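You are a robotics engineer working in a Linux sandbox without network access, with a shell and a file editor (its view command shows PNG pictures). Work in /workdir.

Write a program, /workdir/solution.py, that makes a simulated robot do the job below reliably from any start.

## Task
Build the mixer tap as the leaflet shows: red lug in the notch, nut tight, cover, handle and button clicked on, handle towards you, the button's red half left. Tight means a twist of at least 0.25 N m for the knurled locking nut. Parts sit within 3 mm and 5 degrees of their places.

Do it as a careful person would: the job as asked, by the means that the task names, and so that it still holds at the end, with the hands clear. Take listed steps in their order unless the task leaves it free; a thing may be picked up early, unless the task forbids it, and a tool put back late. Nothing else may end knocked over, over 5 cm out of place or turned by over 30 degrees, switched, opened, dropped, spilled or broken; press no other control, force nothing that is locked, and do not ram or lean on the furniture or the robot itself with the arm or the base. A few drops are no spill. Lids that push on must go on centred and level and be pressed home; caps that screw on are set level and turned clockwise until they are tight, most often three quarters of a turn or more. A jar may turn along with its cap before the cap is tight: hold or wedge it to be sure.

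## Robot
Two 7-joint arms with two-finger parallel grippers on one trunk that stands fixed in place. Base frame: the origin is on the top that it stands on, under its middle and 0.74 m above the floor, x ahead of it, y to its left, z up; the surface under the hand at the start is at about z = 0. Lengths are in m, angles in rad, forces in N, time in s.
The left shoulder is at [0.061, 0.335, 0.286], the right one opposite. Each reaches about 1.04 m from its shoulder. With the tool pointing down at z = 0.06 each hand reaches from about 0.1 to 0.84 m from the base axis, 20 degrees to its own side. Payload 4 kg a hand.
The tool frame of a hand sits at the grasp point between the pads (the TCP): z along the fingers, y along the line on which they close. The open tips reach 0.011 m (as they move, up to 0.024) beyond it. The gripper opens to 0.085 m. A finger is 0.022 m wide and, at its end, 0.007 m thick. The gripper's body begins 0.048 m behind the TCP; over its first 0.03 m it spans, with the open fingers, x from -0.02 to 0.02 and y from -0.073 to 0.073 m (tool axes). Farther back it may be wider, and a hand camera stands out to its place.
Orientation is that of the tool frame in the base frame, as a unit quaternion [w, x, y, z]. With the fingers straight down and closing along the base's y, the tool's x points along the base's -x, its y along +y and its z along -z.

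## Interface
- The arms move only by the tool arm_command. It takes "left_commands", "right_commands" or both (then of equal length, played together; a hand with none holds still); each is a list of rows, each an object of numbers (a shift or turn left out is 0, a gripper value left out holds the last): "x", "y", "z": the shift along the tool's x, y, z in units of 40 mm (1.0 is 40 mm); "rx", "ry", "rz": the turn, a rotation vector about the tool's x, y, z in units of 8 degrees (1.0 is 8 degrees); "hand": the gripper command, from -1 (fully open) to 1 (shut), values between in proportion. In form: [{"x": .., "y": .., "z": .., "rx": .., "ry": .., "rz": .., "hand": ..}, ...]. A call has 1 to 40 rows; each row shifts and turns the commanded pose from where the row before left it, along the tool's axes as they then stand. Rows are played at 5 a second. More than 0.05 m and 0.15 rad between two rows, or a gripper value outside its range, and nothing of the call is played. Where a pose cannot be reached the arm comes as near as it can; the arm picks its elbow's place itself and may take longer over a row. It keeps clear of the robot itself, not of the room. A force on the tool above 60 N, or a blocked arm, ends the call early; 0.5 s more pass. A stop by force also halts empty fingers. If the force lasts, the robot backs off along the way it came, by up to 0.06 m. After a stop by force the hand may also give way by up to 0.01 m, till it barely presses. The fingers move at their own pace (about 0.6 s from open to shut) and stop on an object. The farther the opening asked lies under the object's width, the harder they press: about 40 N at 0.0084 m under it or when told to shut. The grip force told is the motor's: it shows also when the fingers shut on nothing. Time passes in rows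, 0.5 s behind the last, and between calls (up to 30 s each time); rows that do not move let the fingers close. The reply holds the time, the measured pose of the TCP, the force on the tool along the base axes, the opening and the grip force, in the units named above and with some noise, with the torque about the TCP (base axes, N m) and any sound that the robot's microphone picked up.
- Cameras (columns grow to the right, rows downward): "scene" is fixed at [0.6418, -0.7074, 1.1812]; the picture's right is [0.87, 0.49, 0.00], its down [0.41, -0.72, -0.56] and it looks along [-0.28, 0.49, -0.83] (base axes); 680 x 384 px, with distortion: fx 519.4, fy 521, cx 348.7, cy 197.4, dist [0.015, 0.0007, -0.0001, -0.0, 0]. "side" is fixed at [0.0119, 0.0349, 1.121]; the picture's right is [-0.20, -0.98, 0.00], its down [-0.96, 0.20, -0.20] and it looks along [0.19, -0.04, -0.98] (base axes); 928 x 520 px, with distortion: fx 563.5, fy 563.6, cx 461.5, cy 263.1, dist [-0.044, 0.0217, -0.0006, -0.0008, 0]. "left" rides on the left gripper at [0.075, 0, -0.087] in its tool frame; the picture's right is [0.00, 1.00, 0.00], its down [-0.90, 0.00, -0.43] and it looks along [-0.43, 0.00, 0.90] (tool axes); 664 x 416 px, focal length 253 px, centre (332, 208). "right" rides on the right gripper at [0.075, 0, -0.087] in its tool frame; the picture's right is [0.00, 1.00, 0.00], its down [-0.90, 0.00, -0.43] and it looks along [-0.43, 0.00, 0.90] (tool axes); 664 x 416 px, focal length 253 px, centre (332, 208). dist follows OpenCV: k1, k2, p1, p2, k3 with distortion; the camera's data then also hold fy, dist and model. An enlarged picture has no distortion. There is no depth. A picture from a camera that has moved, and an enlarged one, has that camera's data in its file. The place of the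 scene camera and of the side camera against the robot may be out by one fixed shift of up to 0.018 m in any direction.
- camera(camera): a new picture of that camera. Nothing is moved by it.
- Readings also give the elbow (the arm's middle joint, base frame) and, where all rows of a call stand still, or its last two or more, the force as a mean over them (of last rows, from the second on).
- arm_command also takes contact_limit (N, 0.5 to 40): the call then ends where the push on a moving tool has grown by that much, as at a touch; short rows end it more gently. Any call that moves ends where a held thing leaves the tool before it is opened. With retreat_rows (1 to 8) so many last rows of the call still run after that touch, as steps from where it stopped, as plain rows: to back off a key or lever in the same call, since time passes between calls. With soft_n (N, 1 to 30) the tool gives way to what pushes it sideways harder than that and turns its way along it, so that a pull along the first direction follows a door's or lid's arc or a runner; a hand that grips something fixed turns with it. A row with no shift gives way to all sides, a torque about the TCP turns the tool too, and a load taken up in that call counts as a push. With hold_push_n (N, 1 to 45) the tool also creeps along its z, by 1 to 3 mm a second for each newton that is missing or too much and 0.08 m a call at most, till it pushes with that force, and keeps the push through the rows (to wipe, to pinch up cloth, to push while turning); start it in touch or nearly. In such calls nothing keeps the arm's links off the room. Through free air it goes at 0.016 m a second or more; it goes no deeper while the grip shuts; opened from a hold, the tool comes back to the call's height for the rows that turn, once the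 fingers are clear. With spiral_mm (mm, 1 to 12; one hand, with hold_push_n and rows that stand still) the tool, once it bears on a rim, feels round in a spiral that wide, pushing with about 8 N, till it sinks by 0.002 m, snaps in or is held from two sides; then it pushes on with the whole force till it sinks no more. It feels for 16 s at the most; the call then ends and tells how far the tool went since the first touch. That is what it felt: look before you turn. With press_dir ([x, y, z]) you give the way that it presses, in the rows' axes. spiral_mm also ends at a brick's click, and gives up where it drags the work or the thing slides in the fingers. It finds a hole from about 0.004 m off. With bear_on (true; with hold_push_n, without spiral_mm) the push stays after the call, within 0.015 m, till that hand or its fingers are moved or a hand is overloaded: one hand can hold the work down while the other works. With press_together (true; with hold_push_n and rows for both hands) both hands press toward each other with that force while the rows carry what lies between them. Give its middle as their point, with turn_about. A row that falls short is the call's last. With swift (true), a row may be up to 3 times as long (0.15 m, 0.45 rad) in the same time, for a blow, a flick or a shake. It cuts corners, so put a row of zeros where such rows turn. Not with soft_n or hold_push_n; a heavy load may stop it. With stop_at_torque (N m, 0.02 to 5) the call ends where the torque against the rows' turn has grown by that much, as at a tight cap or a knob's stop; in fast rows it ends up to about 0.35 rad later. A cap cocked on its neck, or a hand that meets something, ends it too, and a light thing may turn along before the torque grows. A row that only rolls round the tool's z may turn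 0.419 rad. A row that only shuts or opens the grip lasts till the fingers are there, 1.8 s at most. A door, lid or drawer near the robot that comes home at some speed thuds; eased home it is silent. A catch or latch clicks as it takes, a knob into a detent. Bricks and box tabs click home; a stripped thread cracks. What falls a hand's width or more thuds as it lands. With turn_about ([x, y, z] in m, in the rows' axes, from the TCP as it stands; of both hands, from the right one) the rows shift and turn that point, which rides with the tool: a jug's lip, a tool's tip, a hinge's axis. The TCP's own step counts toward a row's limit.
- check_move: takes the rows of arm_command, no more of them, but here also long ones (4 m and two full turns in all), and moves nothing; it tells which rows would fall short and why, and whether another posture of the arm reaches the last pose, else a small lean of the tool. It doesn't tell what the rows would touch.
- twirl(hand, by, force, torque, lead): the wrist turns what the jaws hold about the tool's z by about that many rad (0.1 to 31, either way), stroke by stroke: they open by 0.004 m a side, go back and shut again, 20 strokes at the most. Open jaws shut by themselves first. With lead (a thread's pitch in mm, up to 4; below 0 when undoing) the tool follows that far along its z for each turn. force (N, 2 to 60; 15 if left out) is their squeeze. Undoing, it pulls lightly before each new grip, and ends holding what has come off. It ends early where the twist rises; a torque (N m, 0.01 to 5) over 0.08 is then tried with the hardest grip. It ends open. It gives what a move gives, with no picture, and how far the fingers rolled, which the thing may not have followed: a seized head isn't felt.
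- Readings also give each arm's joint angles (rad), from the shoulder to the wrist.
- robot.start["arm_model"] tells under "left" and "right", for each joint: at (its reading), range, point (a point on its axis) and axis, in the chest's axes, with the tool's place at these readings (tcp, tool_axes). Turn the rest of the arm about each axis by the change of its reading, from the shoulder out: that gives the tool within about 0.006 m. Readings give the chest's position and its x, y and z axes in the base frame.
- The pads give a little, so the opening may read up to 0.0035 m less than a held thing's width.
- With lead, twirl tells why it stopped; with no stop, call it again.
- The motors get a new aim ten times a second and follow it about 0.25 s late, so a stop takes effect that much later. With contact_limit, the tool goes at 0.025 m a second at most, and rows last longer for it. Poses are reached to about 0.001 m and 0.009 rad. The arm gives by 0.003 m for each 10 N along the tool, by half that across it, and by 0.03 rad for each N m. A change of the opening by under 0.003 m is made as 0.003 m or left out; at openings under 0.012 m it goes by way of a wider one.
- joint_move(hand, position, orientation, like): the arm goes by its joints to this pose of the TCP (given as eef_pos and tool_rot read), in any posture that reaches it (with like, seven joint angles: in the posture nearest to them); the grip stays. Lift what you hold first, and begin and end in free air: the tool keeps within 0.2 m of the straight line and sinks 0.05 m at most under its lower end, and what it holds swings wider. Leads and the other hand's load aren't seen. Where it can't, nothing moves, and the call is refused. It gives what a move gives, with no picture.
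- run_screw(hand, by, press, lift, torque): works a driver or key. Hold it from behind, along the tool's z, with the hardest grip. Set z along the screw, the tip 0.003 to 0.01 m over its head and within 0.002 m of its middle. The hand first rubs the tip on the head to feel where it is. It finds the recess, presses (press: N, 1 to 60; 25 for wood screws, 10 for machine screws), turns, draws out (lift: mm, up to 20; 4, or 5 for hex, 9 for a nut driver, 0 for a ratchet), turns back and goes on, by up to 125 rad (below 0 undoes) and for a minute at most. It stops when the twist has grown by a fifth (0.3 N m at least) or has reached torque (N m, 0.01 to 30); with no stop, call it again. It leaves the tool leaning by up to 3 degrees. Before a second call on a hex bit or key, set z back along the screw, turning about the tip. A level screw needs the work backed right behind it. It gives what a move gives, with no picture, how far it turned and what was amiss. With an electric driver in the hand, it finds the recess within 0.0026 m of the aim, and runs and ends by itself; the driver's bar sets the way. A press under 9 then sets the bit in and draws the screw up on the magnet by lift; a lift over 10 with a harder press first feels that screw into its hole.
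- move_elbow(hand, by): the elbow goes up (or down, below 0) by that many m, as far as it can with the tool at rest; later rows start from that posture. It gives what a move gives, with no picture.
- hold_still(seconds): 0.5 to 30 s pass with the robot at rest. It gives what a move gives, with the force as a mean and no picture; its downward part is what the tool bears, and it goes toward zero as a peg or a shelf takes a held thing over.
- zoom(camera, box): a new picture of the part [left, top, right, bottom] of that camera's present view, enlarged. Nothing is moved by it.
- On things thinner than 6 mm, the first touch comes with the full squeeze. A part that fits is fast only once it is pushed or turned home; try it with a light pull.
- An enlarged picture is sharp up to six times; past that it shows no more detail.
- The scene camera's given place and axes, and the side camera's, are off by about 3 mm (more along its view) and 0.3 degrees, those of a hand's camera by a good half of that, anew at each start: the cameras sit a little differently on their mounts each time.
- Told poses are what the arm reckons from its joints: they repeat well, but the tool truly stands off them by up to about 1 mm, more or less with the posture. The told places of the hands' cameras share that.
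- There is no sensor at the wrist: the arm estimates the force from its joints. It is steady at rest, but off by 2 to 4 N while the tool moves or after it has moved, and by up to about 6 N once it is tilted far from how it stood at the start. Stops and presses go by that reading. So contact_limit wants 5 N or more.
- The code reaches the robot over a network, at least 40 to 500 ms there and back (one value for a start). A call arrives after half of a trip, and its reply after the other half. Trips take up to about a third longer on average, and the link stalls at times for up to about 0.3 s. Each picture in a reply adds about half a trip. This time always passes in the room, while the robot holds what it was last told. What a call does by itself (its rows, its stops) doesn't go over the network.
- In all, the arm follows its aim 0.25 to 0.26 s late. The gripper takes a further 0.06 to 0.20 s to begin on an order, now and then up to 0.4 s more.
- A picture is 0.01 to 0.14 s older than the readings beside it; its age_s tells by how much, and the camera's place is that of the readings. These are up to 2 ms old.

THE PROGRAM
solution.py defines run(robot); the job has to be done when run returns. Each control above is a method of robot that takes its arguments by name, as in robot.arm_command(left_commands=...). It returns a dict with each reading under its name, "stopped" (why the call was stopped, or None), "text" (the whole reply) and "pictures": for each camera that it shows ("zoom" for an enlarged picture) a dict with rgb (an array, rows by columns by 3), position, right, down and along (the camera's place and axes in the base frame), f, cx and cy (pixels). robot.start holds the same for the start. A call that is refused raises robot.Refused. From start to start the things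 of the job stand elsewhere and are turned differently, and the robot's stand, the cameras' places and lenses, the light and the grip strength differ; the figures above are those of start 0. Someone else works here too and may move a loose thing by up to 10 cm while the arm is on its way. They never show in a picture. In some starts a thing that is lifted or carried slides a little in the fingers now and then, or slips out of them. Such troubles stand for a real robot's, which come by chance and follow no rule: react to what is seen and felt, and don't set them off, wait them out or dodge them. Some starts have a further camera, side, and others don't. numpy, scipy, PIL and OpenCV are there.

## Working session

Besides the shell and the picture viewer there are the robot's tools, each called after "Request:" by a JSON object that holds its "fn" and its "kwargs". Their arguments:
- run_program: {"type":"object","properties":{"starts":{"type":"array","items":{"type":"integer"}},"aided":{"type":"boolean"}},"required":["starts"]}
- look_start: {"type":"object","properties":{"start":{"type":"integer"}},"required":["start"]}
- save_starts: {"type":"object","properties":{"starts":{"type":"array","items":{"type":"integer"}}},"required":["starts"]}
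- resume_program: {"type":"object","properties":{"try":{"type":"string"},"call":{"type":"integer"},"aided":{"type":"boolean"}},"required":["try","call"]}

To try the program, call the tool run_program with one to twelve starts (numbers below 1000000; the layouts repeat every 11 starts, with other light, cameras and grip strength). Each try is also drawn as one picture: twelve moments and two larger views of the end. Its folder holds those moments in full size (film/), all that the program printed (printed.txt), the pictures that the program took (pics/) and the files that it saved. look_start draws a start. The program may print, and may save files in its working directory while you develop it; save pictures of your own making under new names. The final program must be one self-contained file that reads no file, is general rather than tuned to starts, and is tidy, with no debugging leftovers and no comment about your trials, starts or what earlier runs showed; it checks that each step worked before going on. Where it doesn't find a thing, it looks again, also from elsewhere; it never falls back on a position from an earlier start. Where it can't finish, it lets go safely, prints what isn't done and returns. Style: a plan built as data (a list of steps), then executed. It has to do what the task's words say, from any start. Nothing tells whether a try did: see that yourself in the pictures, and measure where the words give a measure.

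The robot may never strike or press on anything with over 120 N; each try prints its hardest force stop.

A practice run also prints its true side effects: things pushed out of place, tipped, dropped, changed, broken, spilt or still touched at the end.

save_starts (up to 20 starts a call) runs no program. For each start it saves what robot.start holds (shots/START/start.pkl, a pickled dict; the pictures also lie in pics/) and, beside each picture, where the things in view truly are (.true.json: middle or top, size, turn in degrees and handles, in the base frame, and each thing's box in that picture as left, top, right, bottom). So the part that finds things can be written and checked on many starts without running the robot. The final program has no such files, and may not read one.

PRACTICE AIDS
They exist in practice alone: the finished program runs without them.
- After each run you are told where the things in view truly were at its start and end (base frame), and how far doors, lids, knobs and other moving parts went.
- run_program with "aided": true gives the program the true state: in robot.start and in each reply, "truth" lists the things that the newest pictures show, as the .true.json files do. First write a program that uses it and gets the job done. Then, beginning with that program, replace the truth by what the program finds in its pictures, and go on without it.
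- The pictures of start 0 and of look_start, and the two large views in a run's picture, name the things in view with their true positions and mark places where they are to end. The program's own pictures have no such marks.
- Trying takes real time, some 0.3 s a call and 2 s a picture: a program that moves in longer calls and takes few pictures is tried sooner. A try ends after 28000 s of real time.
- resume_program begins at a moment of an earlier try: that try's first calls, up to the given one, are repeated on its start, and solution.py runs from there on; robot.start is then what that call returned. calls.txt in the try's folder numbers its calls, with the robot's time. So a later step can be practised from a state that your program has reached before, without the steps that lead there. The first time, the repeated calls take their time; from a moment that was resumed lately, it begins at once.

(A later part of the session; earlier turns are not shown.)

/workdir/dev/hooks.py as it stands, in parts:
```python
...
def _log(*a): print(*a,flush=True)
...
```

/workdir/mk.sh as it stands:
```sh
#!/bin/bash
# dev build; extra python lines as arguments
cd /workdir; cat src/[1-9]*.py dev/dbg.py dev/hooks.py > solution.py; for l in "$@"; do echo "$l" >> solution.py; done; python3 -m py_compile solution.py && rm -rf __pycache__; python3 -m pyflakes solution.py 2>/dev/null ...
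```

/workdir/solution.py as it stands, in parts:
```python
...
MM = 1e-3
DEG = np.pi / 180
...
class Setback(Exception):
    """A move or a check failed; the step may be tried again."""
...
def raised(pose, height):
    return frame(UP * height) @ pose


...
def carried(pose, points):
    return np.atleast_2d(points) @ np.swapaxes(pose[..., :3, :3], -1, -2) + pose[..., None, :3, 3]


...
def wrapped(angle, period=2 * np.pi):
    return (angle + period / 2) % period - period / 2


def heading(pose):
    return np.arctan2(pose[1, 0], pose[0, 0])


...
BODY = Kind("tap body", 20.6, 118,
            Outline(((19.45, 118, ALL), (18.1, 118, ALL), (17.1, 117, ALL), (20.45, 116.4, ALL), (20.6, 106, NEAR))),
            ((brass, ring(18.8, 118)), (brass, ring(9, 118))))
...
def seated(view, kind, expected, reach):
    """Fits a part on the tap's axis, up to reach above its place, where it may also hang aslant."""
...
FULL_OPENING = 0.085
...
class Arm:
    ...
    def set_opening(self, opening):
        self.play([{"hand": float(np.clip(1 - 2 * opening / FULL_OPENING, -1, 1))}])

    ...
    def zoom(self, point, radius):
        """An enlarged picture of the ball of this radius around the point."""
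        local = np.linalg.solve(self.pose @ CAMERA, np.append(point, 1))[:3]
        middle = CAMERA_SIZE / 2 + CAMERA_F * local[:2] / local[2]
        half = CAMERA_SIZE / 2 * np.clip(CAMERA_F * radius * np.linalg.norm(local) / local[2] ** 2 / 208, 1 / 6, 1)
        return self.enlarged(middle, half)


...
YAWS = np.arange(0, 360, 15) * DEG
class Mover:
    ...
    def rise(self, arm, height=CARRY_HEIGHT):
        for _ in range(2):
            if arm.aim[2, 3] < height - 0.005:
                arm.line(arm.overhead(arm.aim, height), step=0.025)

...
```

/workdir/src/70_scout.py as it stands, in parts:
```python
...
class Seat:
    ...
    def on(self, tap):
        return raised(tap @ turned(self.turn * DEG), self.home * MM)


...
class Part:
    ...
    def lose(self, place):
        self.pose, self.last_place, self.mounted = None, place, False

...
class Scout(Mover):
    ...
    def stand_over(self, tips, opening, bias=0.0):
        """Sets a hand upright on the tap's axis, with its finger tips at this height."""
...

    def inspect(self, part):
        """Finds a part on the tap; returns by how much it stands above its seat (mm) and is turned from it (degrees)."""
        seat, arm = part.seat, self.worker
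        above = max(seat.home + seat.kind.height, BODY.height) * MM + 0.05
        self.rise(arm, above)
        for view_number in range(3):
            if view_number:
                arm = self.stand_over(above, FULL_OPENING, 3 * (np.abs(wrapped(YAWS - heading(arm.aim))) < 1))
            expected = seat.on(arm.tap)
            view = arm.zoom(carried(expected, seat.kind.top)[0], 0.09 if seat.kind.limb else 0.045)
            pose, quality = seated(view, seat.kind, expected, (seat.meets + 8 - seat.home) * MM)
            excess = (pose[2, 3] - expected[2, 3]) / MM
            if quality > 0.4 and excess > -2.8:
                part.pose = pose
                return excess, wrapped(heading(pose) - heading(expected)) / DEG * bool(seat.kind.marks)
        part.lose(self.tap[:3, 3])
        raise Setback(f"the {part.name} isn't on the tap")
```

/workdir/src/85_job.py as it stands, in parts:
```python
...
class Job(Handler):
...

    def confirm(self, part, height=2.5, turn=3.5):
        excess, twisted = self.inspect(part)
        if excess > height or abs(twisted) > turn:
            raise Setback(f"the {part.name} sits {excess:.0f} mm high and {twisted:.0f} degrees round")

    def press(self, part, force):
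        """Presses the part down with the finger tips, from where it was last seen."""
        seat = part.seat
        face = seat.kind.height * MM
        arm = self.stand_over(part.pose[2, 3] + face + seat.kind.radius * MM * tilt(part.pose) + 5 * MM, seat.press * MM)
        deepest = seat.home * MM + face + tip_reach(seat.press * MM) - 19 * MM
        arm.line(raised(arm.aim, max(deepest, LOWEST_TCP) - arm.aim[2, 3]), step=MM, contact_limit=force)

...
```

```bash
cd /workdir && cat src/20_vision.py dev/hooks.py dev/dbg.py dev/sum.sh
```

```text
# ---------------------------------------------------------------- pictures and edge fitting

ALL, NEAR, FAR = 0, 0.2, -0.6      # arcs of a circle, by the cosine of their ends' angle from the camera's side


@dataclass(frozen=True)
class Outline:
    """The edges that a thing shows from above, in its own frame and in mm."""
    circles: tuple = ()     # radius, height and the arc that shows
    rods: tuple = ()        # radius and end points of cylinders, which show their silhouettes
    lines: tuple = ()       # pairs of end points

    def seen_from(self, eye):
        """Points on the edges and their tangents, for a camera at eye."""
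        points, tangents = [], []
        for radius, height, side in self.circles:
            ring = circle(radius * MM, height * MM, int(np.clip(3.5 * radius, 24, 84)))
            ring = ring[np.sign(side) * (unit(ring[:, :2]) @ unit(eye[:2])) >= abs(side)]
            points.append(ring)
            tangents.append(unit(np.cross(UP, ring)))
        lines = [np.array(line) * MM for line in self.lines]
        for radius, *ends in self.rods:
            ends = np.array(ends) * MM
            axis = unit(ends[1] - ends[0])
            sight = eye - ends[0] - axis * ((eye - ends[0]) @ axis)
            share = radius * MM / np.linalg.norm(sight)
            for sign in (-1, 1) if share < 0.5 else ():
                normal = share * unit(sight) + sign * np.sqrt(1 - share ** 2) * np.cross(axis, unit(sight))
                lines.append(ends + radius * MM * normal)
        for start, end in lines:
            count = int(np.clip(np.linalg.norm(end - start) / MM, 4, 30))
            points.append(np.linspace(start, end, count))
            tangents.append(np.tile(unit(end - start), (count, 1)))
        return np.vstack(points), np.vstack(tangents)


class View:
    """An undistorted picture and the pose of the camera that took it."""

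    def __init__(self, rgb, pose, f, centre):
        self.rgb, self.pose, self.f, self.centre = rgb, pose, f, np.array(centre, float)
        self.eye, self.size = pose[:3, 3], np.array(rgb.shape[1::-1])

    @classmethod
    def of(cls, picture, mount, gain):
        axes = Rotation.from_matrix(np.column_stack([picture[key] for key in ("right", "down", "along")]))
        pose = frame(picture["position"], axes.as_matrix()) @ twist(mount)
        return cls((picture["rgb"] * gain).astype(np.float32), pose, picture["f"], (picture["cx"], picture["cy"]))

    @classmethod
    def from_above(cls, views, pixel=MM):
        """Joins pictures from one place into one that looks straight down, where level circles are round."""
        eye = views[0].eye
        half = int(1.3 * eye[2] / pixel)
        whole = cls(np.zeros((2 * half, 2 * half, 3), np.float32), hand_down(eye, 0), eye[2] / pixel, (half, half))
        for view in views:
            warp = view.lens @ view.pose[:3, :3].T @ whole.pose[:3, :3] @ np.linalg.inv(whole.lens)
            cv2.warpPerspective(view.rgb, warp, whole.rgb.shape[:2], whole.rgb,
                                cv2.INTER_LINEAR | cv2.WARP_INVERSE_MAP, cv2.BORDER_TRANSPARENT)
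        return whole

    @property
    def lens(self):
        return np.array([[self.f, 0, self.centre[0]], [0, self.f, self.centre[1]], [0, 0, 1]])

    def project(self, points):
        local = (np.asarray(points) - self.eye) @ self.pose[:3, :3]
        return self.centre + self.f * local[..., :2] / np.maximum(local[..., 2:], 1e-3)

    def ray(self, pixels):
        flat = (np.asarray(pixels, float) - self.centre) / self.f
        return np.concatenate([flat, np.ones(flat.shape[:-1] + (1,))], axis=-1) @ self.pose[:3, :3].T

    def on_level(self, pixels, height):
        rays = self.ray(pixels)
        return self.eye + rays * (height - self.eye[2]) / rays[..., 2:]

    def holds(self, pixels, margin=2):
        return np.all((pixels >= margin) & (pixels < self.size - margin), axis=-1)

    def sample(self, image, pixels):
        flat = np.asarray(pixels, np.float32).reshape(-1, np.shape(pixels)[-2], 2)
        values = cv2.remap(image, flat, None, cv2.INTER_LINEAR)
        return values.reshape(np.shape(pixels)[:-1] + image.shape[2:])

    def colours(self, points):
        return self.sample(self.smooth, self.project(points))

    @cached_property
    def smooth(self):
        return cv2.GaussianBlur(self.rgb, (0, 0), 1.0)

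    @cached_property
    def bare(self):
        return table(self.smooth)

    @cached_property
    def slopes(self):
        """The colour gradients along the columns and rows, in units of the picture's grain."""
        level = np.sqrt(self.smooth + 8)
        across, down = cv2.Sobel(level, cv2.CV_32F, 1, 0), cv2.Sobel(level, cv2.CV_32F, 0, 1)
        size = np.sqrt((across ** 2 + down ** 2).sum(-1))
        grain = max(np.percentile(size[size > 0], 35), 0.1)
        return across / grain, down / grain

    @cached_property
    def directions(self):
        """Cosine and sine of twice the edge direction, fading to zero where there is no edge."""
        across, down = self.slopes
        xx, yy, xy = (across ** 2).sum(-1), (down ** 2).sum(-1), (across * down).sum(-1)
        return cv2.GaussianBlur(np.dstack([xx - yy, 2 * xy]) / (xx + yy + 16)[..., None], (0, 0), 0.8)

    def passes(self, points, tube):
        """Whether the lines of sight to the points miss an upright tube, given as x, y, top and radius."""
        rays = self.eye - points
        below = (tube[2] - points[:, 2]) / rays[:, 2]
        nearest = np.clip(((tube[:2] - points[:, :2]) * rays[:, :2]).sum(1) / (rays[:, :2] ** 2).sum(1), 0, below)
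        return (below < 0) | (np.linalg.norm((points + nearest[:, None] * rays)[:, :2] - tube[:2], axis=1) > tube[3])

    def trace(self, outline, pose, tube=None):
        """The outline's points in view, their pixels, the normals there, and how many points aren't behind the tube."""
        points, tangents = outline.seen_from(np.linalg.solve(pose, np.append(self.eye, 1))[:3])
        points = carried(pose, points)
        pixels = self.project(points)
        along = unit(self.project(points + tangents @ pose[:3, :3].T * 1e-4) - pixels)
        unhidden = np.ones(len(points), bool) if tube is None else self.passes(points, tube)
        shown = self.holds(pixels) & unhidden
        return points[shown], pixels[shown], along[shown, ::-1] * [1, -1], unhidden.sum()

    def nearest_edges(self, pixels, normals, span):
        """For each pixel, the offset along its normal to the likeliest edge, and the trust in it (0 to 1)."""
        steps = np.arange(-span - 0.5, span + 1, 0.5)
        probes = pixels[:, None] + steps[:, None] * normals[:, None]
        across, down = (self.sample(slope, probes) for slope in self.slopes)
        nx, ny = normals[:, None, :1], normals[:, None, 1:]
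        strength = np.linalg.norm(across * nx + down * ny, axis=-1)
        sideways = np.linalg.norm(down * nx - across * ny, axis=-1)
        before, middle, after = strength[:, :-2], strength[:, 1:-1], strength[:, 2:]
        trust = (middle >= before) * (middle > after) * middle ** 2 / (middle ** 2 + 4 * sideways[:, 1:-1] ** 2 + 9)
        best = np.arange(len(pixels)), np.argmax(trust * np.exp(-0.5 * (steps[1:-1] / span) ** 2), axis=1)
        bend = np.minimum(before[best] - 2 * middle[best] + after[best], -1e-6)
        return steps[1:-1][best[1]] + np.clip(0.25 * (before[best] - after[best]) / bend, -0.5, 0.5), trust[best]


def scan(view, outline, guesses, reach, level=True, tube=None):
    """The guess, shifted by up to reach across the line of sight (or on its level), that best meets the edges."""
    distance = np.linalg.norm(guesses[0][:3, 3] - view.eye)
    span = int(np.ceil(reach * view.f / distance))
    padded = cv2.copyMakeBorder(view.directions, *[span + 1] * 4, cv2.BORDER_CONSTANT)
    windows = np.lib.stride_tricks.sliding_window_view(padded[1:, 1:], (2 * span + 1,) * 2, axis=(0, 1))
    best = (-np.inf, guesses[0])
    for guess in guesses:
        points, pixels, normals, count = view.trace(outline, guess, tube)
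        if len(points) < 10:
            continue
        doubled = np.column_stack([normals[:, 0] ** 2 - normals[:, 1] ** 2, 2 * normals[:, 0] * normals[:, 1]])
        score = np.zeros(windows.shape[3:], np.float32)
        for (column, row), (cosine, sine) in zip(np.round(pixels).astype(int), doubled.tolist()):
            score += cosine * windows[row, column, 0] + sine * windows[row, column, 1]
        _, top, _, where = cv2.minMaxLoc(score / count)
        if top > best[0]:
            middle = points.mean(0)
            pixel = view.project(middle) + np.array(where) - span
            moved = (view.on_level(pixel, middle[2]) if level
                     else view.eye + view.ray(pixel) * ((middle - view.eye) @ view.pose[:3, 2]))
            best = (top, frame(moved - middle) @ guess)
    return best[1]


def refine(view, outline, pose, doubt, tube=None, axes=np.eye(3)):
    """Fits the pose to the edges; doubt holds the spread of its shift along the axes and of its turn about them.

    Returns the pose and the share of the outline that lies on an edge.
    """
    both = np.kron(np.eye(2), axes)
    stiffness, change = both @ np.diag(1 / np.asarray(doubt, float) ** 2) @ both.T, np.zeros(6)
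    for span in (4, 4, 3, 3, 2, 2, 2, 1.5):
        points, pixels, normals, _ = view.trace(outline, pose, tube)
        if len(points) < 10:
            return pose, 0.0
        offsets, trust = view.nearest_edges(pixels, normals, span)
        pivot = points.mean(0)
        pull = np.stack([((view.project(points + step) - pixels) * normals).sum(-1) / 1e-5
                         for step in np.eye(3) * 1e-5], axis=-1)
        rows = np.hstack([pull, np.cross(points - pivot, pull)])
        weighted = rows.T * (trust / (1 + (3 * offsets / span) ** 2))
        step = np.linalg.solve(weighted @ rows + stiffness, weighted @ offsets - stiffness @ change)
        change += step
        pose = frame(pivot) @ twist(step) @ frame(-pivot) @ pose
    return pose, float(np.mean(trust * (np.abs(offsets) < 1.2)))



# ---- development hooks
import functools, os
_N=[0];_JOB=[None];_TRUTH={};_CALLS=[0]
def _log(*a): print(*a,flush=True)
def _wrapfit(name):
    f=globals()[name]
    @functools.wraps(f)
    def g(view,kind,guess,*a,**k):
        r=f(view,kind,guess,*a,**k)
        if view.size[0]>1000: return r
        P,q=(r.pose,r.score) if isinstance(r,Sighting) else r
        _N[0]+=1;nm=f"f{_N[0]:03d}_{name}_{kind.name.split()[0]}"
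        im=show(view,[(kind.outline,P)]);cv2.imwrite(nm+'.jpg',im,[1,90])
        job=_JOB[0];arm=min(job.arms,key=lambda a:np.linalg.norm((a.pose@CAMERA)[:3,3]-view.eye))
        pickle.dump(dict(rgb=np.clip(view.rgb,0,255).astype(np.uint8),pose=view.pose,f=view.f,centre=view.centre,kind=KINDS.index(kind),guess=guess,args=a,fit=P,q=q,tool=arm.pose,opening=arm.opening),open(nm+'.pkl','wb'))
        _log(f"    {nm} q {q:.2f} {ps(P)} | d {np.round((P[:3,3]-guess[:3,3])*1000,1)} {apart(P,guess)[1]/DEG:.1f}deg")
        return r
    globals()[name]=g
for _n in ('lying','sighted','gripped','seated'): _wrapfit(_n)
class _Rb:
    def __init__(s,r): s._r=r
    def __getattr__(s,k):
        f=getattr(s._r,k)
        if not callable(f) or k=='Refused': return f
        def g(**a):
            _CALLS[0]+=1
            try: r=f(**a)
            except s._r.Refused as e:
                _log('    REFUSED',k,e);raise
            if k in('arm_command','joint_move','twirl','hold_still'):
                n=a.get('hand') or ('left' if 'left_commands' in a else 'right')
                ex=" ".join(l for l in r["text"].split("\n") if not l.startswith(("left_","right_","time_s","chest","left joints","right joints"))).strip().replace("the force on the tool changed by as much as was asked; the commanded pose now lies on the row's line, as far along as the tool got","TOUCH")
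                o={x:y for x,y in a.items() if x not in('left_commands','right_commands','hand','position','orientation','like')}
                rows=a.get(n+'_commands',[]);hand=[round(x['hand'],2) for x in rows if 'hand' in x]
                if VERBOSE or r['stopped'] or 'sound' in ex or o:
                    _log(f"   #{_CALLS[0]} t{r['time_s']:.0f} {n[0]} {k[:5]}{len(rows)} {o or ''}{hand or ''} p{np.round(np.array(r[n+'_eef_pos'])*1000,1)} F{np.round(r[n+'_force'],1)} w{r[n+'_gripper_width']*1000:.1f} {ex[:300]}")
            return r
        return g
VERBOSE=True
def _wrapm(cls,name,post=None):
    f=getattr(cls,name)
    @functools.wraps(f)
    def g(self,*a,**k):
        r=f(self,*a,**k)
        post(self,r,*a)
        return r
    setattr(cls,name,g)
def _desc(T):
    z=T[:3,2];return f"yaw {heading(T)/DEG:.0f} lean {np.arccos(-z[2])/DEG:.0f}"
_wrapm(Mover,'take',lambda s,r,*a:_log(f"  take {r.arm.name} cost {r.cost:.2f} {_desc(r.poses[-1])} swivel {r.joints[0][2]:.2f}"))
_wrapm(Scout,'calibrate',lambda s,r,arm:_log('  calib',arm.name,np.round(arm.mount*1000,1),ps(arm.tap)))
_wrapm(Job,'lower',lambda s,r,*a:_log(f'  lower to {a[1]:.1f} -> {r:.1f}'))
_wrapm(Scout,'search',lambda s,r,*a:_log('  search:',ps(s.tap),'\n'+'\n'.join(f"      {p.kind.name} {p.kind.rise} {ps(p.pose) if p.pose is not None else None}" for p in s.loose())))
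def _still(arm,part):
    view = arm.zoom(carried(part.pose, part.kind.top)[0], (part.kind.radius + 22) * MM)
    P,q=refine(view, part.kind.outline, part.pose, (MM, MM, MM, 0.01, 0.01, 0.01))
    _N[0]+=1;nm=f"f{_N[0]:03d}_still_{part.name.split()[0]}";cv2.imwrite(nm+'.jpg',show(view,[(part.kind.outline,P)]),[1,85])
    _log(f"    {nm} q {q:.2f} d {np.round((P[:3,3]-part.pose[:3,3])*1000,1)}");return q>0.25
Scout.still_there=staticmethod(_still)
_achieve=achieve
_wrapm(Scout,'inspect',lambda s,r,p:_log(f'  inspect {p.name} {r[0]:.1f} mm {r[1]:.1f} deg'))
def _state(job):
    return dict(tap=job.tap,parts=[(KINDS.index(p.kind),p.pose,p.last_place,p.mounted,p.clicked) for p in job.parts.values()],
        arms=[(a.mount,a.tap,a.gain) for a in job.arms],worker=job.arms.index(job.worker),room=(job.room.free,job.room.known),start={k:job.robot.start[k] for k in('arm_model','pictures')})
def achieve(job,step):
    _JOB[0]=job;i=PLAN.index(step)
    if RESUME and i<RESUME[1]: return True
    if RESUME and i==RESUME[1]:
        st=_ST[0];job.tap=st['tap'];job.worker=job.arms[st['worker']]
        for p,(k,*r) in zip(job.parts.values(),st['parts']): p.kind=KINDS[k];p.pose,p.last_place,p.mounted,p.clicked=r
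        for a,x in zip(job.arms,st['arms']): a.mount,a.tap,a.gain=x
        job.room.free,job.room.known=st['room'];job.room.leave_out(job.pillars())
    import gzip;pickle.dump(_state(job),gzip.open(f'state{i}.pkl','wb',1))
    _log(f"=== {i} {step.goal} (call {_CALLS[0]}, t {job.arms[0].readings['time_s']:.0f}, real {time.time()-_T0:.0f})")
    if STOP is not None and i>=STOP: return True
    return _achieve(job,step)
_run=run;_ST=[None];_T0=time.time()
RESUME=None;STOP=None
def run(robot):
    if RESUME:
        import gzip;_ST[0]=pickle.load(gzip.open(f'/workdir/{RESUME[0]}/state{RESUME[1]}.pkl','rb'));robot.start.update(_ST[0]['start'])
    _run(_Rb(robot))

# ---- development helpers
import pickle, time, sys
np.set_printoptions(precision=4, suppress=True, linewidth=200)
def show(view, items, name=None, scale=1):
    im = cv2.resize(np.clip(view.rgb[..., ::-1],0,255).astype(np.uint8), None, fx=scale, fy=scale, interpolation=cv2.INTER_CUBIC)
    for outline, pose, *bl in items:
        for u in (view.trace(outline, pose, *bl)[1] + .5) * scale - .5:
            cv2.circle(im, tuple(np.round(u * 16).astype(int)), 14, (255, 0, 255), -1, cv2.LINE_AA, 4)
    if name: cv2.imwrite(name + '.png', im)
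    return im
def ps(T):
    return f"xyz {np.round(T[:3,3]*1000,2)} head {heading(T)/DEG:.1f} z {np.round(T[:3,2]/DEG,1)[:2]}"
def load_view(path, mount=np.zeros(6)):
    import json
    p = json.load(open(path[:-4] + '.json')); p['rgb'] = cv2.imread(path)[..., ::-1].copy()
    return View.of(p, mount, np.ones(3))
#!/bin/bash
# short view of a run's log
for r in "$@"; do echo "##### $r"; grep -v "^   #\|^      \|^  take\|^    f0.._sighted" $r/printed.txt | cut -c1-150 | awk '/^    f/{printf "%s:%s ", $1,$3; next} {print}' ; done
```

```bash
cd /workdir && python3 - <<'EOF'
import re
p='src/70_scout.py'; s=open(p).read()
old=s[s.index("    def inspect(self, part):"):]
new='''    def inspect(self, part, from_elsewhere=False):
        """Finds a part on the tap; returns by how much it stands above its seat (mm) and is turned from it (degrees)."""
        seat, arm = part.seat, self.worker
        above = max(seat.home + seat.kind.height, BODY.height) * MM + 0.05
        travel = (seat.meets - seat.home) * MM
        self.rise(arm, above)
        if arm.opening < 50 * MM:
            arm.set_opening(FULL_OPENING)
        for view_number in range(3):
            if view_number or from_elsewhere:
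                arm = self.stand_over(above, FULL_OPENING, 3 * (np.abs(wrapped(YAWS - heading(arm.aim))) < 1))
            expected = seat.on(arm.tap)
            view = arm.zoom(carried(raised(expected, 0.6 * travel), seat.kind.top)[0], 0.09 if seat.kind.limb else 0.05)
            pose, quality = seated(view, seat.kind, expected, travel + 8 * MM)
            excess = (pose[2, 3] - expected[2, 3]) / MM
            if quality > 0.4 and excess > -2.8:
                part.pose = pose
                return excess, wrapped(heading(pose) - heading(expected)) / DEG * bool(seat.kind.marks)
        part.lose(self.tap[:3, 3])
        raise Setback(f"the {part.name} isn't on the tap")


'''
s=s.replace(old,new); open(p,'w').write(s)
p='src/85_job.py'; s=open(p).read()
old=s[s.index("    def confirm(self"):s.index("    def press(self")]
new='''    def confirm(self, part, height=2.5, turn=3.5):
        """Checks that the part is within this height (mm) and turn (degrees) of its seat, by a second look if need be."""
        for from_elsewhere in False, True:
            excess, twisted = self.inspect(part, from_elsewhere)
            if excess < height and abs(twisted) < turn:
                return
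        raise Setback(f"the {part.name} sits {excess:.0f} mm high and {twisted:.0f} degrees round")

'''
s=s.replace(old,new); open(p,'w').write(s)
p='dev/hooks.py'; s=open(p).read()
s=s.replace("lambda s,r,p:_log(f'  inspect","lambda s,r,p,*a:_log(f'  inspect"); open(p,'w').write(s)
EOF
./mk.sh; tail -5 solution.py; du -sh runs; df -h . | tail -1
```

```text
RESUME=None;STOP=None
def run(robot):
    if RESUME:
        import gzip;_ST[0]=pickle.load(gzip.open(f'/workdir/{RESUME[0]}/state{RESUME[1]}.pkl','rb'));robot.start.update(_ST[0]['start'])
    _run(_Rb(robot))
2.0G	runs
/dev/vda        252G  3.6G   78G   5% /
```

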